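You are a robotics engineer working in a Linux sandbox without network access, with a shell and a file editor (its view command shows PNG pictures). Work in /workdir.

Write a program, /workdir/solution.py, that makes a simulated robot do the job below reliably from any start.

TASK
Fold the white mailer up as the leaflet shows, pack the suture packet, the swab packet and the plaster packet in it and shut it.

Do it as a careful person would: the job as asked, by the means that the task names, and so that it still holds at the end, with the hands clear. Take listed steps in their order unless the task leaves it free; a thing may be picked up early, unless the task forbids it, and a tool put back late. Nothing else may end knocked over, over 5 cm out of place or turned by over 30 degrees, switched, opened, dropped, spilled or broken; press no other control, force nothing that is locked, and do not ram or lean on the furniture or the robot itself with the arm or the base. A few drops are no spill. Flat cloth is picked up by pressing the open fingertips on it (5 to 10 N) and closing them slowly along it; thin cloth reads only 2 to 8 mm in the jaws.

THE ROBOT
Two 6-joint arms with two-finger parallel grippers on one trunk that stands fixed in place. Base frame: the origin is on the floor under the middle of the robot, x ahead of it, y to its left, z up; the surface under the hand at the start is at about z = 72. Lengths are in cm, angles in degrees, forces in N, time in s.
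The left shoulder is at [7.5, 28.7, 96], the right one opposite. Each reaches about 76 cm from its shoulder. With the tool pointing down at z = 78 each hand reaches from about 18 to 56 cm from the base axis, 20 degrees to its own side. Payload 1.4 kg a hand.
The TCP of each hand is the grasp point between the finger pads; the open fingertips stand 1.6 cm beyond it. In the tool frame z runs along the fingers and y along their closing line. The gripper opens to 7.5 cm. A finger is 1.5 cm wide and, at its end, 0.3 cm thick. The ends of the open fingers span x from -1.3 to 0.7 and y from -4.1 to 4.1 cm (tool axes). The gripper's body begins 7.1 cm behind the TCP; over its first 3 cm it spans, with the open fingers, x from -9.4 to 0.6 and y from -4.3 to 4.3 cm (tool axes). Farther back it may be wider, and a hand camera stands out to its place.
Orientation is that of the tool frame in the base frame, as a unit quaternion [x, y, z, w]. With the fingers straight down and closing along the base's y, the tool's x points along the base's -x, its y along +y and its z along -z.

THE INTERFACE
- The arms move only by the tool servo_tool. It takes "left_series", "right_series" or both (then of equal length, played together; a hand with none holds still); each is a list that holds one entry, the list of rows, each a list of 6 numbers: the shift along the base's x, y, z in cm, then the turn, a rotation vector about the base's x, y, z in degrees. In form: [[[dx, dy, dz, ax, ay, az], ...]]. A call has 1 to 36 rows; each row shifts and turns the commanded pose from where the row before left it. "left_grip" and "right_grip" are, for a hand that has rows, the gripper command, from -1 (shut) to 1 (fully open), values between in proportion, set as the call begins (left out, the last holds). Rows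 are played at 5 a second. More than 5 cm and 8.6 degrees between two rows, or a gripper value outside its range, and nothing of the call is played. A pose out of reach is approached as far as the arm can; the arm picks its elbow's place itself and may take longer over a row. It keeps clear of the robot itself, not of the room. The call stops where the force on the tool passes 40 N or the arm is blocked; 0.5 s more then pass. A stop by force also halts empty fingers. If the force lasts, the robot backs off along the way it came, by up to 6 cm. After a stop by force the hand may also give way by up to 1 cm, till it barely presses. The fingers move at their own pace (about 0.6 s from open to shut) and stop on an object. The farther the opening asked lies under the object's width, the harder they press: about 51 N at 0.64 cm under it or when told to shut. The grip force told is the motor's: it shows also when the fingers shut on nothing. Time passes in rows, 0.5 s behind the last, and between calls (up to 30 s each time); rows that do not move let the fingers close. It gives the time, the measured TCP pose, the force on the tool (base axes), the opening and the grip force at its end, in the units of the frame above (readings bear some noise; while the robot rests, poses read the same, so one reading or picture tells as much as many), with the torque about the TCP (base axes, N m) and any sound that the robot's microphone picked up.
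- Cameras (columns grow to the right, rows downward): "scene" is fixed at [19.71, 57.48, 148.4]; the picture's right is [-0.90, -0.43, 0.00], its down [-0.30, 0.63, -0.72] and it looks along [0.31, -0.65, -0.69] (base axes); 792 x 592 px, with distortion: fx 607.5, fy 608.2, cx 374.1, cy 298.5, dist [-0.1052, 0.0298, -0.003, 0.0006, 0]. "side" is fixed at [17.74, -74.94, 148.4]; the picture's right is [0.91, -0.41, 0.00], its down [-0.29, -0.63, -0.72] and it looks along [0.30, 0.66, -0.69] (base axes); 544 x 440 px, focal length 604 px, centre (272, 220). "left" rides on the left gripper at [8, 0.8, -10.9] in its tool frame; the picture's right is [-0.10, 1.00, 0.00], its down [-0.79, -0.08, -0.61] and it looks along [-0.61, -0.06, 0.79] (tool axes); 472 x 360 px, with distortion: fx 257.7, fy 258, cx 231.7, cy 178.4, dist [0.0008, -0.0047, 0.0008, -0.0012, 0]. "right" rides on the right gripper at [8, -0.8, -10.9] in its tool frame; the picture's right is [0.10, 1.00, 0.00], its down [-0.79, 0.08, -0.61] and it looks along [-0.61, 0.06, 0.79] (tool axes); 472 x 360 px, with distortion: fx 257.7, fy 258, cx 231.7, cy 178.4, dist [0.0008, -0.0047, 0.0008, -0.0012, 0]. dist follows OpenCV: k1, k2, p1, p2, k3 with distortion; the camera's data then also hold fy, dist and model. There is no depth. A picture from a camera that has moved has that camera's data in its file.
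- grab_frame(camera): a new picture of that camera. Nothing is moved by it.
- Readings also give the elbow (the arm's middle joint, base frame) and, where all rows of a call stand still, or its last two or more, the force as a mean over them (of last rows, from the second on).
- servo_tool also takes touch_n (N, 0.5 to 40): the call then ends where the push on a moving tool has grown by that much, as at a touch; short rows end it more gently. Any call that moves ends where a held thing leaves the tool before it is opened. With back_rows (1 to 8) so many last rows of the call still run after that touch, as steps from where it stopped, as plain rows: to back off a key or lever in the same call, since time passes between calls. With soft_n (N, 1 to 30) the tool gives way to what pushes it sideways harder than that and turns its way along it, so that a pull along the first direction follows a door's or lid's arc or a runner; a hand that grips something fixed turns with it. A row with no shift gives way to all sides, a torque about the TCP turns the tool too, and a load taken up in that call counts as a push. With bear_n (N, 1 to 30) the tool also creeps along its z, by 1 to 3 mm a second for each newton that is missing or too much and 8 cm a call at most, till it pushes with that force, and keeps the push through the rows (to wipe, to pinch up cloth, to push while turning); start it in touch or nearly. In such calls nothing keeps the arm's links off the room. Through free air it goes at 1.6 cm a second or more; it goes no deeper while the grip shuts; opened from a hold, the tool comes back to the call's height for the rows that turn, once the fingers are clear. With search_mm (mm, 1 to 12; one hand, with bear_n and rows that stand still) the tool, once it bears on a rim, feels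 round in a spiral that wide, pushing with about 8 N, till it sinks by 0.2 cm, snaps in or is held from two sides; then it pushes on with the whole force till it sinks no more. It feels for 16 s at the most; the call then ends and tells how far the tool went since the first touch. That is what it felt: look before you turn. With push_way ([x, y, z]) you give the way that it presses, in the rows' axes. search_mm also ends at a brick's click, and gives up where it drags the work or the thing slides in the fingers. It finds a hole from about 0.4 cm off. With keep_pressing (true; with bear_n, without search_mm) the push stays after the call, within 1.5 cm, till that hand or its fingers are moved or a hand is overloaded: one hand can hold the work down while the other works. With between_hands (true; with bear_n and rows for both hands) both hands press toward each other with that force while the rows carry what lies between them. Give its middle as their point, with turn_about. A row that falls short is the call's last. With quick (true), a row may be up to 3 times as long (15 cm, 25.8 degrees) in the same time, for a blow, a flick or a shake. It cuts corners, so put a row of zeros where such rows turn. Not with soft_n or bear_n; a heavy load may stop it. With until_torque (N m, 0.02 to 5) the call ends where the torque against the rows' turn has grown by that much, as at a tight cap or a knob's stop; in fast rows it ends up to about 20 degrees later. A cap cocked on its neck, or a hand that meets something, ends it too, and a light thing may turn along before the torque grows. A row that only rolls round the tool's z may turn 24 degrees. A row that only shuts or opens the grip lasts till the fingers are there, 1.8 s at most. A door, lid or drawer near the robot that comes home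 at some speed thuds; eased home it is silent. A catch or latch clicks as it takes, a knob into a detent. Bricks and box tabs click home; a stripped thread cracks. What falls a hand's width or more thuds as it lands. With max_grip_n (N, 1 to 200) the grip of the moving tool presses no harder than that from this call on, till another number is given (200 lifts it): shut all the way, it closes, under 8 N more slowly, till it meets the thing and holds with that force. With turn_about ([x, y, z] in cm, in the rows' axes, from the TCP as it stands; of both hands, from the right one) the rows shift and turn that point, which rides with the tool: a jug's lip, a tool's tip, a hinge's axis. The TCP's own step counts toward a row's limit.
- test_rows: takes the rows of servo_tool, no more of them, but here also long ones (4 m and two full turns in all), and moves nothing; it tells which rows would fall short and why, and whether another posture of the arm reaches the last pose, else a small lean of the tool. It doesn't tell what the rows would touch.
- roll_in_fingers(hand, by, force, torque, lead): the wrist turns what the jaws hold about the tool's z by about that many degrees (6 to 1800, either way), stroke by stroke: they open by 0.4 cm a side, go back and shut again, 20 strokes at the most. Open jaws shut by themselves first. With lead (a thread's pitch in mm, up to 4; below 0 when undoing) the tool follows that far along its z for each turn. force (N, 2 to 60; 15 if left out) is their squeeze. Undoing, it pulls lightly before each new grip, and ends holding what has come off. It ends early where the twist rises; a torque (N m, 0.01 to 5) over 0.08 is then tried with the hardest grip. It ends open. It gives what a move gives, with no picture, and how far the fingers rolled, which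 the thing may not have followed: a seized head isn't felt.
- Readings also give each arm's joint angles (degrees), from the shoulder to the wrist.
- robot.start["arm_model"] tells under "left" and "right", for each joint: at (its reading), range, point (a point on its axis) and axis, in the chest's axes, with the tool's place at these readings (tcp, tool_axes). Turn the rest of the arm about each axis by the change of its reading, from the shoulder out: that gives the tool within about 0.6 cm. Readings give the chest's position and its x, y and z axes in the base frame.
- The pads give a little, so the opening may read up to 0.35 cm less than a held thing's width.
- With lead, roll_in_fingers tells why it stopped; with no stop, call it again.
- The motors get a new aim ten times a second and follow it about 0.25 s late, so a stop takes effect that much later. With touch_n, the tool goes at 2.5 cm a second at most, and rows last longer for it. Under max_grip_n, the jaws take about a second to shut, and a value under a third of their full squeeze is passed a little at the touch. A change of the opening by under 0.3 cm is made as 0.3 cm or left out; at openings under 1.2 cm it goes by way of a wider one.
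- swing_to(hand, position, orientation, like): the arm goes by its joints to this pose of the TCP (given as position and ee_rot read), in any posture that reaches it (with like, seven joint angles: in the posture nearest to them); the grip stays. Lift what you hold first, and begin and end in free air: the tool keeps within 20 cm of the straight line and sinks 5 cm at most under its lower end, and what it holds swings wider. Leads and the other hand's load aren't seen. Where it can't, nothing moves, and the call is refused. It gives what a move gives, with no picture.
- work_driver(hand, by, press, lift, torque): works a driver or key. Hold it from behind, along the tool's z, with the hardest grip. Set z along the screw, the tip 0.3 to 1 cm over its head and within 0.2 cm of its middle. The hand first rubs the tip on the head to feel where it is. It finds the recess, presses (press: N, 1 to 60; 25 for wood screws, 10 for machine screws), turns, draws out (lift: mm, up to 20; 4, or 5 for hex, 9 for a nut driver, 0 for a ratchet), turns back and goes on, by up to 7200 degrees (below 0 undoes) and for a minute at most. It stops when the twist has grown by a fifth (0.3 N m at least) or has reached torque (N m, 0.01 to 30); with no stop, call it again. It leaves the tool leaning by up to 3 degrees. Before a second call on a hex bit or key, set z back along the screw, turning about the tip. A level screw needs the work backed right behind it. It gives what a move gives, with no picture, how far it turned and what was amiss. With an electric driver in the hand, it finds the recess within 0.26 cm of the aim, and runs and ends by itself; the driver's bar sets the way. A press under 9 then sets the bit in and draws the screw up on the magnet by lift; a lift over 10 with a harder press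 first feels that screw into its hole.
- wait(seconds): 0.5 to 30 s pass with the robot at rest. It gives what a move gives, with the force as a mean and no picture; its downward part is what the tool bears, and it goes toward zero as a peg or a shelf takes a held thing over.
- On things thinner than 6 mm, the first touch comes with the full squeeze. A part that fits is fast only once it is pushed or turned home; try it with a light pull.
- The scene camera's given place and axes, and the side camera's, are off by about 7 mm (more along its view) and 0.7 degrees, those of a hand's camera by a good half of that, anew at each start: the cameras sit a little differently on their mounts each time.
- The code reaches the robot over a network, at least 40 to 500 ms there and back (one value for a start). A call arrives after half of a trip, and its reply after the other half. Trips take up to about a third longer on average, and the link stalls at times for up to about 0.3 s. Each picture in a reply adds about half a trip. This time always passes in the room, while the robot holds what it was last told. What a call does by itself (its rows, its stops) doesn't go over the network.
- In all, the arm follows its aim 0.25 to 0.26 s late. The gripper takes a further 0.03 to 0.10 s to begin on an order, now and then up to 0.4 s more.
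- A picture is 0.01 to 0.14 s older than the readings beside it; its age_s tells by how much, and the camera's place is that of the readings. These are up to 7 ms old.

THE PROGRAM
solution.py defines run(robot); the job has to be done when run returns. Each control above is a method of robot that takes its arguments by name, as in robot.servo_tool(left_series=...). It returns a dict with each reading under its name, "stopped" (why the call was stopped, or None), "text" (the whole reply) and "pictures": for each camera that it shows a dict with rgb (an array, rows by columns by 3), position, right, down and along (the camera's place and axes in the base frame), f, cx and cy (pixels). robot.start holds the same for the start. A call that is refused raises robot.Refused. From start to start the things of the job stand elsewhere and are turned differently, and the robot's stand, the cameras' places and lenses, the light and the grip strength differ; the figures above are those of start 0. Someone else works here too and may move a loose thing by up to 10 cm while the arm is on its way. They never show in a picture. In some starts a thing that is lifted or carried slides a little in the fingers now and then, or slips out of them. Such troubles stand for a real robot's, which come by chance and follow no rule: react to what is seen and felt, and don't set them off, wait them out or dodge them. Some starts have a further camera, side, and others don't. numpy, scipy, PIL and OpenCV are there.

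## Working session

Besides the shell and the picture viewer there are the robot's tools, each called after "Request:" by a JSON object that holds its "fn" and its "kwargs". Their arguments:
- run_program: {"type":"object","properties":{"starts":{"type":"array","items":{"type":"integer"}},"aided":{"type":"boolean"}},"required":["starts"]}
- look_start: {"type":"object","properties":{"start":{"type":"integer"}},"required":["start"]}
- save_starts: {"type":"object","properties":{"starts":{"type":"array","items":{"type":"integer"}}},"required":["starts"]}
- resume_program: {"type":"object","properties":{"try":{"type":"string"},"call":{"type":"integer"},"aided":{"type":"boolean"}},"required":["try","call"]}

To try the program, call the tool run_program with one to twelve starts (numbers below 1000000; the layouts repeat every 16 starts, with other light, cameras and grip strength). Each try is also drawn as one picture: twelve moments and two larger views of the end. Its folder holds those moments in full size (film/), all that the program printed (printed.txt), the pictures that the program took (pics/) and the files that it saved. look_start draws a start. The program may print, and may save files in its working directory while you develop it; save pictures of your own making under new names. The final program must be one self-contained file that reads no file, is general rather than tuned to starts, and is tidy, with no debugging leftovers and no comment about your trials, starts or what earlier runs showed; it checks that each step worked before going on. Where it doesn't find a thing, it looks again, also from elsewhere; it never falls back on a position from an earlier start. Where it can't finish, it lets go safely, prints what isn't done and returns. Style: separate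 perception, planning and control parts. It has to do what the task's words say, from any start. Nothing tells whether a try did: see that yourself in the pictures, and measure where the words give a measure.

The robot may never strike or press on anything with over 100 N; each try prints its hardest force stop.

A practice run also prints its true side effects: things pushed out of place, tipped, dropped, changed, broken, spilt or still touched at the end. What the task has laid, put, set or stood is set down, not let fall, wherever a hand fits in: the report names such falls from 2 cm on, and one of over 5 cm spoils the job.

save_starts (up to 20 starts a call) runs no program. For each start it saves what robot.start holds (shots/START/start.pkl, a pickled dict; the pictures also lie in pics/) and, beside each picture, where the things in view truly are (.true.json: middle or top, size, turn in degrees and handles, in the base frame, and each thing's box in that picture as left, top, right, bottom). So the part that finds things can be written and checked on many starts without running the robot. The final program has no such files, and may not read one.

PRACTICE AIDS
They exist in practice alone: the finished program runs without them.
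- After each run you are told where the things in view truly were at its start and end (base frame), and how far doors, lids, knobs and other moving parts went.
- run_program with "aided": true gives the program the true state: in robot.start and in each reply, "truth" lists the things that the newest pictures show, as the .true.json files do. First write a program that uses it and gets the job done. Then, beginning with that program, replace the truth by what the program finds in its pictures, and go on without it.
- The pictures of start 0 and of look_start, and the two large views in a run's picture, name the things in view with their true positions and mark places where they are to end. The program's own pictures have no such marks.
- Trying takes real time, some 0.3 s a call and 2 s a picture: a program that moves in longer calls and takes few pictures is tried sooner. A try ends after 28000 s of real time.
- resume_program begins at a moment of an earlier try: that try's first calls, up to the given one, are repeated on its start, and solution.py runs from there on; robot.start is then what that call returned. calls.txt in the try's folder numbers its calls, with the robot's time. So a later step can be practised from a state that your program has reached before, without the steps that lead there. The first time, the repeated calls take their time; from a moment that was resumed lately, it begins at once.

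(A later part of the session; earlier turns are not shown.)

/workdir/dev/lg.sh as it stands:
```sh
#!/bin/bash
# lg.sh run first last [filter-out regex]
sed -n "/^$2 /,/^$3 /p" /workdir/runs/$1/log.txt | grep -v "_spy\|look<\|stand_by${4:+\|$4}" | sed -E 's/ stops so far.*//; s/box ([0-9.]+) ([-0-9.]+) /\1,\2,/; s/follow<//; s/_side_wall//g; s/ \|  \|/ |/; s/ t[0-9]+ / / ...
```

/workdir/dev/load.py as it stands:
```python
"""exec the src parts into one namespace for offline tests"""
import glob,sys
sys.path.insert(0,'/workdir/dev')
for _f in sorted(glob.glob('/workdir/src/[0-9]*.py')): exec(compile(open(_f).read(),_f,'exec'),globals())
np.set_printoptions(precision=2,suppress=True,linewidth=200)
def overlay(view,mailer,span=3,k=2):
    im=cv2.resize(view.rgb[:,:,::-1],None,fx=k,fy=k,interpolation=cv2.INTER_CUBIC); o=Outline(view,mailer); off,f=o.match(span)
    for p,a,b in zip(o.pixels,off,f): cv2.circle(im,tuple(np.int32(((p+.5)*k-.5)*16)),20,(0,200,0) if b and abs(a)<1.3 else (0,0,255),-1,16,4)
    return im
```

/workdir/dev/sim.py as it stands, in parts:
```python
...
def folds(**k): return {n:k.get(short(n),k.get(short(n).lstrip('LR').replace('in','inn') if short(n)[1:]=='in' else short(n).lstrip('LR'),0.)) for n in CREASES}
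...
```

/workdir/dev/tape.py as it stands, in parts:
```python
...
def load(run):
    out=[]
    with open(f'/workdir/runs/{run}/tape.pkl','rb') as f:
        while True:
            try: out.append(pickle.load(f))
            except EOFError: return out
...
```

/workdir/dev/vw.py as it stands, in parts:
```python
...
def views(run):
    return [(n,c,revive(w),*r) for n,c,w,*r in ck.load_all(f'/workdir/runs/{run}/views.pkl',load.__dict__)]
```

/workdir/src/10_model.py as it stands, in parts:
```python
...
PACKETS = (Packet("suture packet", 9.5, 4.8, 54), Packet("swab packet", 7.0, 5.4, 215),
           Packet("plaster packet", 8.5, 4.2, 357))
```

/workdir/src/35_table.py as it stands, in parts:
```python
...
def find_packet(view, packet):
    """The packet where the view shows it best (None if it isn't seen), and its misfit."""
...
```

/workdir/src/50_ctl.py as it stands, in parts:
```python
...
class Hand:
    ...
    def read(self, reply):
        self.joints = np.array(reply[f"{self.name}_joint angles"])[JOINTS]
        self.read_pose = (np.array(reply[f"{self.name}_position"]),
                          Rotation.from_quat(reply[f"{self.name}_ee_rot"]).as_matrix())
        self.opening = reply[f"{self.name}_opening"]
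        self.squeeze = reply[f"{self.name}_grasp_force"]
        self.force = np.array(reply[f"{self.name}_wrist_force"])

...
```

```bash
cd /workdir; ls runs/054_start61; cat dev/vw.py; sed -n '/^494 /,/^517 /p' runs/054_start61/log.txt | cut -c1-200; cat runs/054_start61/calls.txt | sed -n '505,515p' | cut -c1-400
```

```text
calls.txt
ck_0.pkl
ck_118.pkl
ck_139.pkl
ck_150.pkl
ck_162.pkl
ck_189.pkl
ck_220.pkl
ck_241.pkl
ck_300.pkl
ck_340.pkl
ck_358.pkl
ck_440.pkl
ck_458.pkl
ck_476.pkl
ck_494.pkl
ck_536.pkl
ck_54.pkl
ck_65.pkl
ck_79.pkl
ck_93.pkl
film.png
log.txt
printed.txt
solution.py
views.pkl
"""logged views: vs=views('045_start3') -> list of (call, camera, View, true mailer, job mailer, packets)"""
from load import *
import load,ck
def revive(w):
    rgb=cv2.imdecode(w.rgb,1); v=View(dict(rgb=rgb,f=1,cx=0,cy=0,position=w.position,right=w.axes[0],down=w.axes[1],along=w.axes[2]))
    for k,x in w.__dict__.items():
        if x is not None and k not in('rgb','hidden'): setattr(v,k,x)
    if getattr(w,'hidden',None) is not None and w.hidden.ndim==1: v.hidden=np.unpackbits(w.hidden)[:v.grey.size].reshape(v.grey.shape); v.blocked|=v.hidden
    return v
def views(run):
    return [(n,c,revive(w),*r) for n,c,w,*r in ck.load_all(f'/workdir/runs/{run}/views.pkl',load.__dict__)]
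494 t0 look<survey box 41.7 0.1 -4 | 
494 SEEN 2v 3.7s 0.85/708 d 0.01 -0.03 -0.3  
494 MARK folding the tuck flap
495 t1275 send<swing box 41.7 0.1 -4 |  | r [ 1.1 15.5 11. ] F[-1  0 -2] op1.2
496 t1277 send<follow box 41.7 0.1 -4 |  | r [0.8 9.8 7. ] F[ 3 -1 -2] op1.2
497 t1280 send<follow box 41.8 0.3 -4 |  | r [0.9 8.7 6.8] F[  4  -4 -19] op1.3 g9
498 t1282 send<swing box 41.8 0.3 -4 |  | l [ 5.4 15.  19.8] F[ 7 -1  3] op5.0
499 t1284 send<follow box 41.8 0.3 -4 |  | l [ 5.6 11.3 20.2] F[ 6 -3  2] op5.0
500 t1287 send<follow box 41.8 0.3 -4 |  | l [ 5.4  1.7 18. ] F[ 4 -3  0] op5.0
501 t1290 send<grip box 41.8 0.4 -4 |  | l [ 5.5  1.5 17.9] F[ 7 -6  0] op0.2 g35
502 t1292 send<follow box 41.8 0.4 -4 |  | l [ 5.5  1.5 17.8] F[ 3 -3 -9] op0.2 g36
503 t1298 send<follow box 41.9 0.4 -4 | back=86 lid=-17 tuck=108 | l [ 8.5  1.3 15.9] F[ 0 -1  0] op0.2 g35
504 t1301 send<follow box 42.0 0.4 -5 | back=88 lid=-5 tuck=63 | l [ 6.   1.7 17.3] F[ 1  0 -1] op0.2 g35
505 t1304 send<follow box 42.0 0.4 -5 | back=91 lid=37 tuck=35 | l [-2.3  1.7 14.8] F[-1  1 -4] op0.2 g35
506 t1306 send<follow box 42.0 0.4 -5 | lid=16 tuck=54 | l [ 1.2  1.7 16.6] F[ 1 -1  1] op0.2 g35
507 t1308 send<grip box 42.0 0.4 -5 |  | l [ 1.3  1.6 16.8] F[0 1 3] op4.5
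508 t1311 send<follow box 42.0 0.4 -5 |  | l [-1.3 15.5 17.8] F[-2  2  1] op4.5
509 t1317 send<swing box 42.0 0.4 -5 |  | l [-2.3 18.3 20.8] F[5 0 2] op4.5
510 t1319 send<swing box 42.0 0.5 -5 |  | l [-0.5 22.6 20.9] F[ 0  1 -2] op7.5
511 t1322 send<follow box 41.8 -6.6 -4 T4 |  | r [ 1.2  9.5 11. ] F[0 0 3] op2.0 g4
512 t1326 send<swing box 42.3 -6.0 -2 | lid=13 | r [-1.3 16.8 21.2] F[ 1 -1  2] op7.5
513 t0 look<survey box 42.3 -6.0 -2 | 
514 t0 look<survey box 42.3 -6.0 -2 | 
514 SEEN 2v 45.9s 0.86/627 d -0.07 -0.06 -0.2  
515 t1360 send<swing box 42.3 -6.0 -2 |  | r [ 1.2 15.2 11. ] F[ 0  0 -2] op1.2
516 t1363 send<follow box 42.3 -6.0 -2 |  | r [0.6 9.9 7.1] F[-1 -1 -2] op1.2
517 t1365 send<follow box 42.3 -5.9 -2 |  | r [0.6 8.7 6.9] F[  1  -3 -16] op1.3 g8
505 1304.2 s servo_tool
506 1306.2 s servo_tool
507 1307.8 s servo_tool
508 1310.8 s servo_tool
509 1316.6 s servo_tool
510 1318.6 s servo_tool
511 1321.8 s servo_tool
512 1325.8 s servo_tool
513 1326.1 s grab_frame
514 1326.5 s grab_frame
515 1360.3 s servo_tool
```

```bash
cd /workdir/dev; python3 - <<'EOF'
from vw import *
vs=views('054_start61')
sel=[v for v in vs if v[0] in (493,494,513,514,535,536)]
print([(v[0],v[1]) for v in sel])
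import numpy as np,cv2
ims=[v[2].rgb for v in sel if v[1]==-1]+[v[2].rgb for v in sel if v[1]==1]
m=np.vstack([np.hstack(ims[:3]),np.hstack(ims[3:])])
cv2.imwrite('/workdir/tmp/m.png',m[...,::-1])
for v in sel: print(v[0],v[1],{k:round(x) for k,x in v[3].folds.items() if 'right' in k}, {k:a for k,a in v[8].items() if 'right' in k})
EOF
```

```text
[(493, 1), (494, -1), (513, 1), (514, -1), (535, 1), (536, -1)]
493 1 {'right front ear': 90, 'right back ear': 90, 'right outer wall': 90, 'right wall top': 81, 'right inner wall': 99, 'right lid wing': 94} {'right front ear': 0, 'right back ear': 19, 'right outer wall': 0, 'right wall top': 0, 'right inner wall': 0, 'right lid wing': 0}
494 -1 {'right front ear': 90, 'right back ear': 90, 'right outer wall': 90, 'right wall top': 81, 'right inner wall': 99, 'right lid wing': 94} {'right front ear': 0, 'right back ear': 20, 'right outer wall': 0, 'right wall top': 0, 'right inner wall': 0, 'right lid wing': 0}
513 1 {'right front ear': 90, 'right back ear': 90, 'right outer wall': 90, 'right wall top': 81, 'right inner wall': 98, 'right lid wing': 94} {'right front ear': 0, 'right back ear': 39, 'right outer wall': 0, 'right wall top': 0, 'right inner wall': 0, 'right lid wing': 0}
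514 -1 {'right front ear': 90, 'right back ear': 90, 'right outer wall': 90, 'right wall top': 81, 'right inner wall': 98, 'right lid wing': 94} {'right front ear': 0, 'right back ear': 40, 'right outer wall': 0, 'right wall top': 0, 'right inner wall': 0, 'right lid wing': 0}
535 1 {'right front ear': 89, 'right back ear': 90, 'right outer wall': 88, 'right wall top': 67, 'right inner wall': 88, 'right lid wing': 117} {'right front ear': 1, 'right back ear': 61, 'right outer wall': 0, 'right wall top': 0, 'right inner wall': 0, 'right lid wing': 0}
536 -1 {'right front ear': 89, 'right back ear': 90, 'right outer wall': 88, 'right wall top': 67, 'right inner wall': 88, 'right lid wing': 117} {'right front ear': 2, 'right back ear': 62, 'right outer wall': 0, 'right wall top': 0, 'right inner wall': 0, 'right lid wing': 0}
```

View /workdir/tmp/m.png

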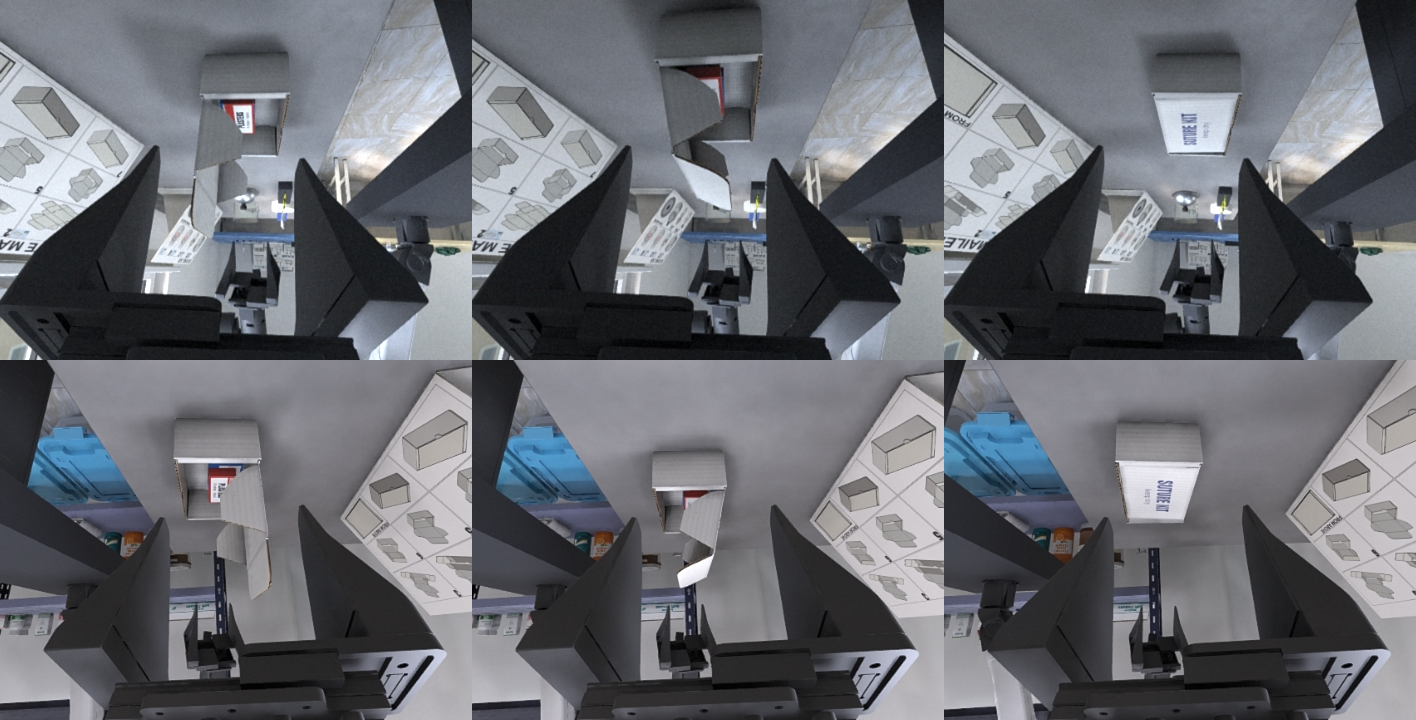

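```bash
cd /workdir; cat src/35_table.py; cd dev; python3 - <<'EOF'
from vw import *
vs=views('054_start61')
sel=[v for v in vs if v[0] in (360,376,392,408,424,362)]
import numpy as np,cv2
ims=[v[2].rgb for v in sel]
m=np.vstack([np.hstack(ims[:3]),np.hstack(ims[3:])])
cv2.imwrite('/workdir/tmp/m.png',m[...,::-1])
for v in sel: print(v[0],v[1],v[5]['swab packet']['centre'],v[5]['swab packet']['yaw'], find_packet(v[2],PACKETS[1]))
EOF
```

```text
# ======================================================================================
# Perception: what lies on the table
# ======================================================================================

CELL = 0.5
MAP_X, MAP_Y = np.meshgrid(np.arange(0, 90, CELL), np.arange(-64, 64, CELL), indexing="ij")


def from_above(view, image):
    """An image of this view laid out on the table's map, and the cells that it shows."""
    pixels = view.project(np.dstack([MAP_X, MAP_Y, np.full_like(MAP_X, TABLE_Z)])).astype(np.float32)
    laid_out = cv2.remap(cv2.GaussianBlur(image, (0, 0), 1.2), pixels, None, cv2.INTER_LINEAR, borderMode=cv2.BORDER_REPLICATE)
    return laid_out, view.shows(pixels) & (sampled(view.hidden, pixels, 0) == 0)


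def cells_under(shapes, margin=0.0):
    """The cells of the map within a margin of these convex shapes."""
    cells = np.zeros(MAP_X.shape, np.uint8)
    for corners in shapes:
        hull = cv2.convexHull(np.int32(np.rint((corners[:, 1::-1] - [MAP_Y[0, 0], MAP_X[0, 0]]) / CELL)))
        cv2.fillConvexPoly(cells, hull, 1)
    return cv2.distanceTransform(1 - cells, cv2.DIST_L2, 3) * CELL <= margin


def find_blank(view):
    """The best fit of the flat blank anywhere on the table."""
    shade, seen = from_above(view, np.log(view.grey + 20))
    slope = np.array(np.gradient(cv2.GaussianBlur(shade, (0, 0), 1))) * seen
    slope = np.float32(slope / (np.linalg.norm(slope, axis=0) + 0.02))
    beyond = EDGE_POINT + 0.6 * EDGE_OUTWARD + [0, 0, TABLE_Z]
    outer = np.isinf(panel_hits(Mailer(0, 0, 0).panel_frames(), np.array([0, 0, 1e3]), beyond).min(0))
    guesses = []
    for yaw in range(-180, 180, 3):
        cells = np.int32(np.rint(EDGE_POINT[outer] @ about_z(yaw).T / CELL)) + 60
        pattern = np.zeros((121, 121, 3), np.float32)
        np.add.at(pattern, (cells[:, 0], cells[:, 1]), -EDGE_OUTWARD[outer] @ about_z(yaw).T)
        score = sum(cv2.filter2D(slope[axis], -1, pattern[..., axis], borderType=cv2.BORDER_CONSTANT) for axis in (0, 1))
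        guesses.append((score.max(), MAP_X.flat[score.argmax()], MAP_Y.flat[score.argmax()], yaw))
    return fit_edges([view], Mailer(*max(guesses)[1:]), (8, 5, 3, 3), place=(2, 4))


def bare_table(views, blank):
    """The cells that some view shows as plain grey table."""
    around = cells_under(blank.corners(), 9) & ~cells_under(blank.corners(), 3) & (MAP_X > 34)
    bare = np.zeros(MAP_X.shape, bool)
    for view in views:
        colour, seen = from_above(view, np.log(view.rgb.astype(np.float32) + 20))
        plain = seen & (np.hypot(*np.gradient(colour, axis=(0, 1))).max(2) < 0.035)
        if np.count_nonzero(plain & around) > 200:
            tone = colour - np.median(colour[plain & around], 0)
            plain &= (np.ptp(tone, axis=2) < 0.12) & (np.abs(tone.mean(2)) < 0.35)
            bare |= cv2.morphologyEx(np.uint8(plain), cv2.MORPH_OPEN, np.ones((7, 7))) > 0
    return bare


def table_edge(view, blank):
    """How far ahead the table begins, if the view shows a long straight edge across the robot's front."""
    colour, seen = from_above(view, np.log(view.rgb.astype(np.float32) + 20))
    along_x, along_y = (np.abs(slope).max(2) for slope in np.gradient(colour, axis=(0, 1)))
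    counted = seen & ~cells_under(blank.corners(), 2) & (np.abs(MAP_Y) < 45)
    marks = np.float32(counted & (along_x > 0.02) & (along_x > 2 * along_y))
    edge = 0.0
    for slant in np.arange(-0.05, 0.051, 0.01):
        cells = np.dstack([(MAP_Y - MAP_Y[0, 0]), MAP_X + slant * MAP_Y]) / CELL
        found, looked = (sampled(np.float32(image), cells).sum(1) for image in (marks, counted))
        edge = max([edge, *MAP_X[(found > 0.6 * looked) & (found * CELL > 18) & (MAP_X[:, 0] < 40), 0]])
    return edge


def packet_colour(view, packet):
    hue, saturation, value = np.moveaxis(cv2.cvtColor(np.float32(view.rgb / 255), cv2.COLOR_RGB2HSV), 2, 0)
    least = np.interp(value, (0.85, 0.97), (0.33, 0.14))     # strong light washes colours out
    return np.uint8((np.abs(wrapped(hue - packet.hue)) < 20) & (saturation > least) & (saturation * value > 0.09))


def shows_inside(view, mailer, packet):
    """Whether a view from above shows the packet's colour within the box's walls."""
    pixels = np.argwhere(cv2.morphologyEx(packet_colour(view, packet), cv2.MORPH_OPEN, np.ones((3, 3))))[:, ::-1]
    if len(pixels) == 0:
        return False
    spots = (view.onto_level(pixels, TABLE_Z + packet.level + PACKET_HEIGHT) - mailer.origin) @ about_z(mailer.yaw)
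    return np.count_nonzero((np.abs(spots[:, :2]) < [HALF_DEPTH, HALF_WIDTH]).all(1)) > 200


def match_packet(view, packet, middle, cell=0.2):
    """The best place for the packet near a point, and its misfit: 0 for a white label in a coloured border on grey."""
    ticks = np.arange(-55, 56) * cell
    spots = np.dstack([*np.meshgrid(ticks, ticks), np.zeros((len(ticks),) * 2)]) + middle
    pixels = view.project(spots).astype(np.float32)
    seen = view.shows(pixels) & (sampled(view.hidden, pixels, 0) == 0)
    tone = np.log(cv2.remap(view.rgb, pixels, None, cv2.INTER_LINEAR) + 20.0)
    tone -= np.median(tone[seen], 0) if seen.any() else 0
    coloured = np.clip(tone @ unit(cosd(packet.hue - np.array([0, 120, 240]))) / 0.1 - 0.5, 0, 1)
    marks = np.float32(np.where(seen, np.maximum(coloured, np.clip(tone.mean(2) / 0.2 - 0.5, 0, 0.8)), 0.4))

    def cells(corners):
        flat = view.onto_level(view.project(corners), middle[2]) - middle
        shape = np.zeros(marks.shape, np.uint8)
        return cv2.fillConvexPoly(shape, cv2.convexHull(np.int32(16 * (flat[:, :2] - ticks[0]) / cell)), 1, shift=4)

    def best_shift(yaw):
        placed = replace(packet, x=middle[0], y=middle[1], yaw=yaw)
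        inside = cells(placed.corners(-0.1))
        around = cv2.dilate(inside, np.ones((11, 11))) - inside
        scores = cv2.filter2D(marks, -1, np.float32(inside / inside.sum() - around / around.sum()))[30:-30, 30:-30]
        _, score, _, (column, row) = cv2.minMaxLoc(scores)
        return replace(placed, x=middle[0] + ticks[30 + column], y=middle[1] + ticks[30 + row]), 0.9 - score

    found, _ = min(map(best_shift, range(-90, 90, 6)), key=lambda match: match[1])
    found, misfit = min(map(best_shift, found.yaw + np.arange(-4, 5)), key=lambda match: match[1])
    whole, label = (cells(found.corners(margin)[4:]) > 0 for margin in (0, -1.7))
    return found, misfit + coloured[label].mean() + (coloured[whole].mean() < 0.15) + (1 - seen[whole].mean()) / 2


def find_packet(view, packet):
    """The packet where the view shows it best (None if it isn't seen), and its misfit."""
    joined = cv2.morphologyEx(packet_colour(view, packet), cv2.MORPH_CLOSE, np.ones((5, 5)))
    matches = [(None, 0.72)]
    for contour in cv2.findContours(joined, cv2.RETR_EXTERNAL, cv2.CHAIN_APPROX_SIMPLE)[0]:
        hull = cv2.convexHull(contour)[:, 0]
        if cv2.contourArea(hull) > 80 and view.rays(hull)[:, 2].max() < -0.2:
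            top = TABLE_Z + packet.level + PACKET_HEIGHT
            (x, y), size, _ = cv2.minAreaRect(np.float32(view.onto_level(hull, top)[:, :2]))
            if 15 < x < 80 and abs(y) < 62 and 3.5 < max(size) < packet.length + 5:
                matches.append(match_packet(view, packet, np.array([x, y, top])))
    return min(matches, key=lambda match: match[1])
360 1 [55.4, 27.8, 72.8] 179.0 (None, 0.72)
362 1 [55.4, 27.8, 72.8] 179.0 (None, 0.72)
376 1 [55.4, 27.8, 72.8] 179.0 (None, 0.72)
392 1 [55.4, 27.8, 72.8] 179.0 (None, 0.72)
408 1 [55.4, 27.8, 72.8] 179.0 (None, 0.72)
424 1 [55.4, 27.8, 72.8] 179.0 (Packet(name='swab packet', length=7.0, width=5.4, hue=215, x=np.float64(55.79218063354492), y=np.float64(27.558046340942383), yaw=np.int64(0), level=0.0), np.float64(0.1115491032600403))
```

View /workdir/tmp/m.png

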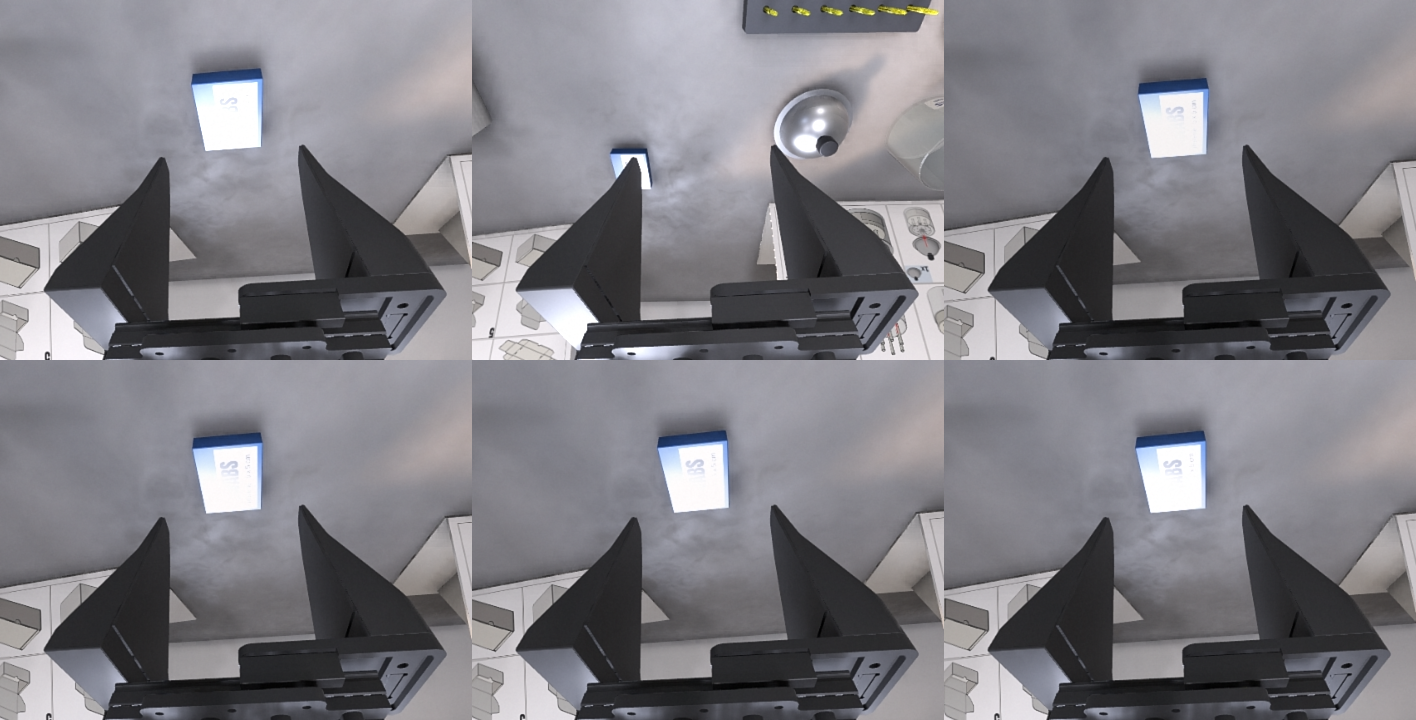

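```bash
cd /workdir; cat tmp/pk.py; cat dev/load.py; cd dev; python3 - <<'EOF'
from vw import *
import load,inspect
src=open('/workdir/src/35_table.py').read()
a=src.index('def match_packet'); b=src.index('def find_packet')
exec(src[a:b].replace("    return found, misfit +","    print(round(misfit,2),coloured[label].mean().round(2),coloured[whole].mean().round(2),seen[whole].mean().round(2),round(found.x,1),round(found.y,1),found.yaw)\n    return found, misfit +"),load.__dict__)
vs=views('054_start61')
for v in vs:
    if v[0] in (360,376,392,408,424): print(v[0]); load.find_packet(v[2],PACKETS[1])
EOF
```

```text
import sys; sys.path.insert(0,'/workdir/dev')
from vw import *
ims=[]
for run in sys.argv[1:]:
    L=[v for v in views(run) if v[7]=='look_inside']
    for v in L:
        T=v[3]; import ck
        print(run,v[0],v[1],[(k[:3],(about_z(-T.yaw)@(np.array(t['centre'])-T.origin)).round(1).tolist(),round(wrapped(t['yaw']-T.yaw-90,180)),t['tilt']) for k,t in v[5].items() if np.hypot(*(np.array(t['centre'])-T.origin)[:2])<10])
    if L: ims.append(L[-1][2].rgb[...,::-1])
while len(ims)%3: ims.append(ims[0]*0)
cv2.imwrite('/workdir/tmp/m.png',np.vstack([np.hstack(ims[i:i+3]) for i in range(0,len(ims),3)]))
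"""exec the src parts into one namespace for offline tests"""
import glob,sys
sys.path.insert(0,'/workdir/dev')
for _f in sorted(glob.glob('/workdir/src/[0-9]*.py')): exec(compile(open(_f).read(),_f,'exec'),globals())
np.set_printoptions(precision=2,suppress=True,linewidth=200)
def overlay(view,mailer,span=3,k=2):
    im=cv2.resize(view.rgb[:,:,::-1],None,fx=k,fy=k,interpolation=cv2.INTER_CUBIC); o=Outline(view,mailer); off,f=o.match(span)
    for p,a,b in zip(o.pixels,off,f): cv2.circle(im,tuple(np.int32(((p+.5)*k-.5)*16)),20,(0,200,0) if b and abs(a)<1.3 else (0,0,255),-1,16,4)
    return im
360
0.1 0.0 0.09 1.0 55.9 27.6 0
376
0.12 0.0 0.12 1.0 55.8 27.7 0
392
0.1 0.0 0.12 1.0 55.8 27.6 0
408
0.1 0.0 0.12 1.0 55.9 27.6 0
424
0.11 0.0 0.16 1.0 55.8 27.6 0
```

```bash
cd /workdir; W=150 dev/lg.sh 054_start60 283 400 'look<\|swing' | grep -v "op6\.[01]$" | sed 's/send<follow //; s/held thing left the tool.*//' | head -100
```

```text
283 41.9,0.2,-2 | Rfe=88 Rbe=86 Rout=44 | r [-1.5 15.5 6.9] F[-3 -1 4] op0.0
284 41.9,0.2,-2 | Rfe=90 Rbe=90 Rout=90 Rtop=14 Rin=41 | r [-1.6 9.5 5.7] F[3 -5 -4] op3.2
285 41.9,0.2,-2 | Rtop=24 Rin=96 | r [-1.7 9.3 4. ] F[0 0 -12] op3.3 g6
286 41.9,0.2,-2 | Rout=86 Rtop=76 Rin=60 | r [-2.5 9.1 3.1] F[1 -5 -26] op3.5 g14
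287 41.9,0.2,-2 | Rtop=63 Rin=78 | r [-1.5 9.6 3.2] F[0 -2 0] op3.2 g1
288 41.9,0.2,-2 | Rin=92 | r [-0.9 7.9 2.2] F[1 -3 -2] op3.2
289 41.9,0.2,-2 | Rout=90 Rtop=67 Rin=102 | r [-1. 8.5 2. ] F[-2 3 0] op2.0
290 41.9,0.2,-2 | Rin=106 | r [-1.1 8.7 1.8] F[-2 2 0] op1.5 g1
291 send<grip 41.9,0.2,-2 | Rin=112 | r [-1.1 8.9 1.8] F[-3 3 0] op0.9 g26
292 41.9,0.2,-2 | Rin=106 | r [-1.2 8.7 1.8] F[-2 3 2] op1.5
293 send<grip 41.9,0.2,-2 | Rin=111 | r [-1.2 8.9 1.8] F[-3 2 -1] op0.9 g17
294 41.9,0.2,-2 | r [-1.6 8.8 0.8] F[-3 1 -23] op0.9 g18
295 41.9,0.2,-2 | r [-1.2 8.9 1.1] F[0 0 -9] op0.9 g18
296 41.8,0.2,-2 | Rin=104 | r [-1.4 8.5 1.6] F[-1 0 4] op2.0
297 41.8,0.2,-2 | Rin=108 | r [-1.4 8.8 1.8] F[-2 3 0] op1.5
298 send<grip 41.8,0.2,-2 | Rin=113 | r [-1.4 9. 1.8] F[-1 2 0] op0.9 g21
299 41.8,0.2,-2 | Rin=108 | r [-1.4 8.8 1.8] F[-2 1 2] op1.5
300 send<grip 41.8,0.2,-2 | Rin=112 | r [-1.4 9.1 1.7] F[-2 3 0] op0.9 g30
301 41.8,0.2,-2 | Rin=108 | r [-1.3 8.8 1.8] F[-2 3 2] op1.5
302 send<grip 41.8,0.2,-2 | Rin=112 | r [-1.4 9. 1.8] F[-2 4 0] op0.9 g32
303 41.8,0.2,-2 | Rin=108 | r [-1.4 8.8 1.8] F[-1 2 1] op1.5
304 send<grip 41.8,0.2,-2 | Rin=112 | r [-1.4 9. 1.8] F[-2 2 0] op0.9 g15
305 41.7,0.2,-2 | r [-1.9 8.9 0.9] F[-2 2 -24] op0.9 g16
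306 41.7,0.2,-2 | r [-1.5 8.8 1.2] F[-1 2 -13] op0.9 g16
307 41.5,0.1,-4 | Lbe=70 Rtop=61 Rin=97 | r [-1.1 8.1 2.1] F[-1 -1 2] op3.2
308 41.5,0.1,-3 | Lfe=76 Rout=84 Rtop=45 Rin=82 | r [-1.7 9.7 4.3] F[0 -1 -2] op3.2 g2
309 41.5,0.1,-4 | Rtop=57 Rin=72 | r [-1.8 9.6 3.6] F[4 -4 -16] op3.3 g9
310 41.5,0.1,-4 | Rtop=65 Rin=63 | r [-2.5 9.3 3.1] F[3 -8 -34] op3.4 g20
311 41.5,0.2,-4 | Rtop=53 Rin=86 | r [-1.3 9.9 3.2] F[1 -1 0] op3.2 STOP 8 
313 41.5,0.2,-4 | Rout=87 Rin=94 | r [-1.1 9.7 2.8] F[-1 -1 -1] op3.2 g2
314 41.5,0.2,-4 | Rin=104 | r [-0.5 8. 1.9] F[1 -3 -3] op3.2
315 41.5,0.2,-4 | Rout=90 Rtop=60 Rin=111 | r [-0.5 8.7 1.8] F[-2 3 1] op1.9
316 41.5,0.2,-4 | Rtop=64 | r [-0.5 8.9 1.7] F[-3 3 2] op1.5
317 send<grip 41.5,0.1,-4 | Rin=115 | r [-0.6 9. 1.6] F[-2 2 -1] op0.9 g14
318 41.5,0.1,-4 | Rtop=66 | r [-1. 8.9 0.5] F[-2 2 -24] op0.9 g14
319 41.5,0.1,-4 | r [-0.7 8.8 0.8] F[2 0 -14] op0.9 g14
320 41.5,0.1,-4 | Rtop=64 Rin=106 | r [-0.8 8.6 1.3] F[-2 -1 0] op2.0
321 41.5,0.1,-4 | Rin=110 | r [-0.9 8.8 1.3] F[-3 3 3] op1.5
322 send<grip 41.5,0.1,-3 | Rin=114 | r [-1. 9. 1.4] F[-1 4 -1] op0.9 g19
323 41.5,0.1,-3 | Rin=111 | r [-1. 9. 1.3] F[-1 1 3] op1.5
324 send<grip 41.5,0.1,-3 | Rin=114 | r [-1. 9. 1.4] F[0 3 1] op0.9 g31
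325 41.5,0.1,-3 | Rin=111 | r [-1. 8.9 1.4] F[-2 2 2] op1.5
326 send<grip 41.5,0.1,-3 | Rtop=66 Rin=114 | r [-1. 9.1 1.4] F[-2 2 0] op0.9 g30
327 41.6,0.1,-3 | Rin=111 | r [-1.1 8.9 1.4] F[-1 3 2] op1.5 g1
328 send<grip 41.6,0.1,-3 | Rin=114 | r [-1.1 9. 1.4] F[-2 1 -2] op0.9 g31
329 41.6,0.1,-3 | Rin=111 | r [-1.1 9. 1.4] F[-2 2 1] op1.5
330 send<grip 41.6,0.1,-3 | Rin=114 | r [-1.1 9. 1.4] F[-2 2 -1] op0.9 g32
331 41.6,0.1,-3 | r [-1.7 9.1 0.6] F[0 2 -26] op0.9 g31
332 41.6,0.1,-3 | r [-1.2 8.9 1.2] F[6 -2 -17] op0.9 g31
333 41.6,0.1,-3 | Rtop=60 Rin=98 | r [-0.9 8.1 2.2] F[0 0 2] op3.2
334 41.6,0.1,-3 | Rout=85 Rtop=43 Rin=74 | r [-1.6 9.8 4.3] F[-1 -2 -2] op3.2
335 41.6,0.1,-3 | Rout=83 Rtop=55 | r [-1.9 9.7 3.5] F[4 -3 -17] op3.3 g9
336 41.6,0.1,-3 | Rtop=58 Rin=69 | r [-2.8 9.4 3.1] F[3 -4 -33] op3.4 g17
337 41.6,0.1,-3 | Rout=87 Rin=83 | r [-1.4 9.7 3.1] F[1 -1 -1] op3.2 g2 STOP 8 
339 41.6,0.1,-3 | Rin=89 | r [-1.4 9.7 2.8] F[0 0 1] op3.2
340 41.6,0.1,-3 | Rin=100 | r [-0.8 7.9 1.9] F[3 -4 -2] op3.2
341 41.6,0.1,-3 | Rout=89 Rtop=63 Rin=106 | r [-0.9 8.6 1.6] F[-1 3 1] op2.1
342 41.5,0.1,-3 | Rin=110 | r [-0.8 8.9 1.6] F[-2 4 1] op1.5
343 send<grip 41.6,0.1,-3 | Rin=115 | r [-0.9 9.1 1.6] F[-3 3 0] op0.9 g28
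344 41.5,0.1,-3 | Rin=110 | r [-0.9 8.8 1.5] F[-2 3 2] op1.5
345 send<grip 41.5,0.1,-3 | Rtop=66 Rin=114 | r [-0.9 9.1 1.6] F[-2 3 0] op0.9 g17
346 41.5,0.1,-3 | r [-1.4 9. 0.4] F[1 3 -23] op0.9 g16
347 41.5,0.1,-3 | r [-1. 8.8 0.8] F[2 -1 -13] op0.9 g17
348 41.5,0.1,-3 | Rin=106 | r [-1.2 8.6 1.4] F[0 -1 3] op2.0
349 41.5,0.1,-3 | Rin=110 | r [-1.2 8.8 1.5] F[-2 4 2] op1.6
350 send<grip 41.5,0.1,-3 | Rin=114 | r [-1.2 9. 1.5] F[-3 3 0] op0.9 g33
351 41.5,0.1,-3 | Rin=109 | r [-1.2 8.8 1.5] F[-2 4 2] op1.5
352 send<grip 41.5,0.1,-3 | Rin=113 | r [-1.2 9.1 1.5] F[-2 3 0] op0.9 g17
353 41.5,0.1,-3 | r [-1.6 9. 0.4] F[-1 2 -25] op0.9 g18
354 41.5,0.1,-3 | r [-1.2 8.9 0.8] F[2 1 -14] op0.9 g17
355 41.5,0.0,-4 | Rtop=59 Rin=96 | r [-0.9 8.2 2.9] F[0 1 3] op3.5
356 41.5,0.0,-4 | Rout=87 Rtop=56 Rin=90 | r [-1.1 8.3 2.9] F[0 0 0] op5.5
357 41.5,0.0,-4 | Rtop=53 Rin=84 | r [-1.1 8.2 2.9] F[0 -1 0] op7.5
358 41.5,0.0,-4 | Rtop=41 Rin=68 | r [-0.9 13.8 14.2] F[-2 2 0] op7.5
365 SEEN 2v 7.5s 0.82/772 d -0.20 0.07 -0.1 Rfe82+4 Rbe82+5 Rout51+5 Rin109-21 WRONG 
365 MARK locking a side wall
372 41.5,0.0,-4 | r [12.1 6.3 16.5] F[0 -1 2] op0.0
373 41.5,0.0,-4 | back=91 | r [5.8 6.3 18.2] F[-3 1 1] op0.0
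375 41.3,-0.1,-4 | r [10.3 16.9 17. ] F[2 0 2] op0.0
377 SEEN 1v 2.4s 0.73/319 d -0.02 0.22 -0.7 
379 41.3,-0.1,-5 | Rfe=88 Rbe=88 | r [-1.4 14.9 4.8] F[2 -1 -3] op3.2
380 41.3,-0.1,-5 | Lwing=-2 Rout=87 Rtop=35 Rwing=-3 | r [-1.5 9.7 5. ] F[1 -5 -2] op3.3 g1
381 41.3,0.0,-5 | Rtop=54 Rin=73 | r [-1.8 9.5 3.7] F[2 -3 -15] op3.4 g7
382 41.3,0.0,-5 | Rtop=69 Rin=69 | r [-2.6 9.4 3.1] F[1 -1 -30] op3.5 g13
383 41.3,0.0,-5 | Rtop=59 Rin=92 | r [-1.9 9.8 2.6] F[0 -1 1] op3.2
384 41.3,0.0,-5 | Rtop=57 Rin=100 | r [-1. 8. 2.] F[2 -4 -1] op3.2
385 41.3,0.0,-5 | Rout=90 Rtop=59 Rin=109 | r [-1. 8.6 1.7] F[-2 3 -1] op2.0
386 41.3,0.0,-5 | Rtop=62 Rin=114 | r [-1.1 8.9 1.6] F[-2 3 1] op1.3
387 send<grip 41.3,0.0,-5 | Rin=116 | r [-1.1 9.1 1.6] F[0 2 0] op0.9 g22
388 41.3,0.0,-5 | Rin=111 | r [-1.1 8.9 1.6] F[-2 3 2] op1.5
389 send<grip 41.3,0.0,-5 | Rtop=65 Rin=115 | r [-1.2 9. 1.6] F[-2 2 1] op0.9 g17
390 41.3,0.0,-5 | r [-1.6 9. 0.6] F[-2 3 -24] op0.9 g18
391 41.3,0.0,-5 | r [-1.2 8.9 0.9] F[0 0 -12] op0.9 g17
392 41.3,-0.1,-5 | Rin=106 | r [-1.4 8.6 1.5] F[0 0 3] op2.0
393 41.3,-0.1,-5 | Rin=110 | r [-1.4 8.8 1.6] F[-1 3 0] op1.5
394 send<grip 41.3,-0.1,-5 | Rin=115 | r [-1.4 9.1 1.6] F[-3 3 -1] op0.9 g21
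395 41.3,-0.1,-5 | Rin=110 | r [-1.4 8.9 1.6] F[-2 3 2] op1.5
396 send<grip 41.3,-0.1,-5 | Rin=114 | r [-1.4 9. 1.6] F[-2 3 0] op0.9 g32
397 41.3,-0.1,-5 | Rin=110 | r [-1.5 8.8 1.6] F[-2 4 2] op1.5
398 send<grip 41.3,-0.1,-5 | Rin=114 | r [-1.4 9. 1.6] F[-2 2 0] op0.9 g10
```

```bash
cd /workdir; cat > tmp/rp.py <<'EOF'
import re,glob,sys
for run in sorted(sum([glob.glob(f'/workdir/runs/{a}_*') for a in sys.argv[1:]],[])):
    f={}; L=[l for l in open(run+'/log.txt')]; hist=[]; k=0
    for i,l in enumerate(L):
        if 'MARK' in l or 'SEEN' in l or not l[0].isdigit(): continue
        before=dict(f)
        for a,v in re.findall(r'(\w+)=(-?\d+)',l): f[a]=int(v)
        m=re.search(r'\| ([lr]) \[\s*([-\d.]+)\s+([-\d.]+)\s+([-\d.]+)\s*\] F\[\s*(-?\d+)\s+(-?\d+)\s+(-?\d+)\] op([\d.]+)(?: g(\d+))?',l)
        if m and 3.1<float(m[8])<3.7 and int(m[7])<-21 and 8.5<float(m[3])<10.5:
            S=m[1].upper(); rest=''
            for j in range(i+1,min(i+40,len(L))):
                if 'click' in L[j]: rest=f'click+{j-i} x{L[j].count("click")}'; break
                if re.search(r'op3\.[2-5] g1\d',L[j]) or 'MARK' in L[j]: break
            print(run[-11:],l.split()[0],S,f"f{f.get('front')} b{f.get('back')} out{f.get(S+'out')} top {before.get(S+'top')}->{f.get(S+'top')} in {before.get(S+'in')}->{f.get(S+'in')} v{m[3]} z{m[4]} F{m[5]},{m[6]},{m[7]} g{m[9]}",rest)
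EOF
python3 tmp/rp.py 053 054
```

```text
053_start33 283 R f88 b87 out88 top -14->-16 in -41->-41 v10. z3.4 F2,-3,-27 g10 
053_start33 331 R f89 b90 out87 top 91->98 in 31->26 v9.5 z2.9 F0,0,-26 g10 click+8 x2
053_start33 379 L f89 b87 out86 top 22->78 in 100->58 v9.6 z2.7 F1,0,-26 g12 
053_start33 403 L f89 b87 out90 top 81->94 in 98->86 v9.5 z2.6 F4,-2,-28 g12 
053_start34 322 R f91 b88 out90 top -14->-14 in -43->-43 v10. z3.5 F3,-3,-28 g11 
053_start35 244 R f88 b89 out90 top -12->-12 in -46->-46 v10. z3.7 F0,-3,-25 g10 
053_start35 277 L f88 b92 out2 top -1->-1 in 14->14 v9.3 z5.6 F1,-6,-23 gNone 
053_start35 283 R f88 b92 out88 top 93->98 in 30->27 v9.5 z3. F4,-2,-29 g13 click+18 x2
053_start35 288 L f88 b92 out2 top -1->-1 in 14->14 v9.1 z5.7 F2,-3,-23 gNone click+13 x2
053_start35 339 L f88 b88 out86 top 20->74 in 101->61 v9.6 z2.7 F0,-1,-26 g14 
053_start35 398 L f87 b88 out84 top 59->63 in 71->65 v9.7 z2.8 F5,-5,-33 g15 
053_start35 439 L f89 b88 out89 top 82->94 in 98->86 v9.5 z2.6 F3,-6,-32 g15 
053_start38 327 R f89 b88 out90 top -14->-35 in -42->-24 v9.9 z3.5 F6,-1,-29 g12 
053_start38 500 R f86 b91 out88 top 98->98 in 24->24 v9.4 z2.8 F4,-2,-28 g12 
053_start38 612 L f89 b87 out87 top 21->63 in 100->86 v9.7 z3.2 F3,-5,-29 g17 
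053_start38 663 L f89 b87 out90 top 81->95 in 98->86 v9.5 z2.9 F6,-4,-32 g14 
053_start40 398 R f90 b88 out86 top 20->76 in 100->60 v9.4 z3. F3,-3,-27 g13 click+9 x2
053_start40 442 L f90 b88 out86 top 20->77 in 101->58 v9.6 z2.8 F-1,0,-24 g12 click+29 x2
053_start40 472 L f89 b88 out90 top 81->95 in 98->86 v9.5 z2.5 F5,-5,-33 g15 
053_start43 295 R f89 b87 out88 top 84->98 in 40->27 v9.6 z2.7 F1,-1,-28 g11 click+23 x2
053_start43 372 L f88 b91 out87 top 21->80 in 102->59 v9.1 z2.8 F3,-4,-26 g14 click+7 x2
053_start45 261 L f88 b89 outNone top -1->-1 in 14->14 v9.5 z5.8 F3,-3,-22 gNone 
053_start45 267 R f88 b89 out90 top -11->-11 in -45->-45 v10. z4.2 F3,-2,-25 g10 
053_start45 308 L f82 b87 outNone top -1->-1 in 14->14 v9.4 z5.8 F4,-5,-22 gNone 
053_start45 508 R f90 b90 out88 top 99->99 in 24->24 v9.7 z3. F2,0,-28 g14 click+10 x2
053_start45 513 L f90 b90 out1 top -1->-1 in 14->14 v9.1 z5.7 F-1,-2,-22 gNone click+5 x2
053_start46 316 R f92 b87 out90 top -14->-14 in -44->-44 v10.2 z3.7 F1,-1,-25 g10 
053_start46 356 L f80 b85 outNone top -1->-1 in 14->14 v9.4 z5.8 F5,-2,-22 gNone 
053_start46 364 R f86 b92 out88 top 97->97 in 25->25 v9.4 z2.8 F3,-2,-29 g13 
053_start46 391 R f86 b92 out84 top 50->43 in 82->87 v9.7 z3.1 F7,-6,-22 g30 click+32 x2
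053_start46 392 R f86 b92 out84 top 43->43 in 87->87 v9.6 z2.7 F8,-6,-39 g33 click+31 x2
053_start46 424 R f86 b92 out90 top 80->95 in 98->85 v9.3 z2.7 F5,-4,-32 g14 
053_start46 460 L f86 b89 out86 top 20->76 in 101->59 v9.7 z2.9 F-2,0,-24 g11 click+21 x2
054_start50 263 R f89 b88 out85 top 78->82 in 48->45 v9.7 z2.9 F0,1,-26 g12 click+12 x2
054_start50 311 L f87 b86 out86 top 24->78 in 97->58 v9.2 z2.9 F4,-5,-28 g14 click+15 x2
054_start53 277 R f90 b88 out86 top 22->77 in 99->57 v9.6 z2.8 F-1,0,-24 g11 click+23 x2
054_start53 301 R f90 b88 out89 top 81->94 in 98->86 v9.5 z2.8 F5,-4,-29 g13 
054_start53 338 L f87 b88 out86 top 18->76 in 104->60 v9.1 z3.1 F2,-2,-26 g13 click+25 x2
054_start53 364 L f89 b88 out90 top 81->94 in 99->86 v9.1 z3. F8,-9,-36 g17 
054_start59 313 R f93 b91 out88 top 62->81 in 63->58 v9.7 z2.8 F1,0,-28 g11 
054_start59 331 R f93 b91 out83 top 49->54 in 77->74 v9.8 z3. F4,-2,-29 g14 
054_start59 353 R f93 b91 out83 top 52->55 in 76->73 v9.7 z2.9 F5,-6,-35 g20 
054_start59 461 R f88 b91 out89 top 81->95 in 98->86 v9.5 z2.7 F5,-3,-33 g15 
054_start59 513 L f86 b87 out88 top 86->98 in 39->28 v9.3 z2.6 F-1,0,-26 g11 click+6 x2
054_start60 286 R f91 b91 out86 top 24->76 in 96->60 v9.1 z3.1 F1,-5,-26 g14 
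054_start60 310 R f91 b91 out84 top 57->65 in 72->63 v9.3 z3.1 F3,-8,-34 g20 
054_start60 336 R f91 b91 out83 top 55->58 in 74->69 v9.4 z3.1 F3,-4,-33 g17 
054_start60 382 R f93 b91 out87 top 54->69 in 73->69 v9.4 z3.1 F1,-1,-30 g13 
054_start60 404 R f93 b91 out84 top 50->54 in 79->74 v9.3 z3.2 F3,-3,-33 g20 
054_start60 422 R f93 b91 out85 top 58->60 in 70->67 v9.3 z3.2 F4,-5,-31 g16 
054_start61 276 R f87 b89 out87 top 30->86 in 90->52 v9.7 z3. F2,-4,-26 g14 click+12 x2
054_start61 324 L f87 b87 out87 top 22->80 in 99->58 v9.1 z2.7 F5,-8,-30 g16 click+6 x2
```

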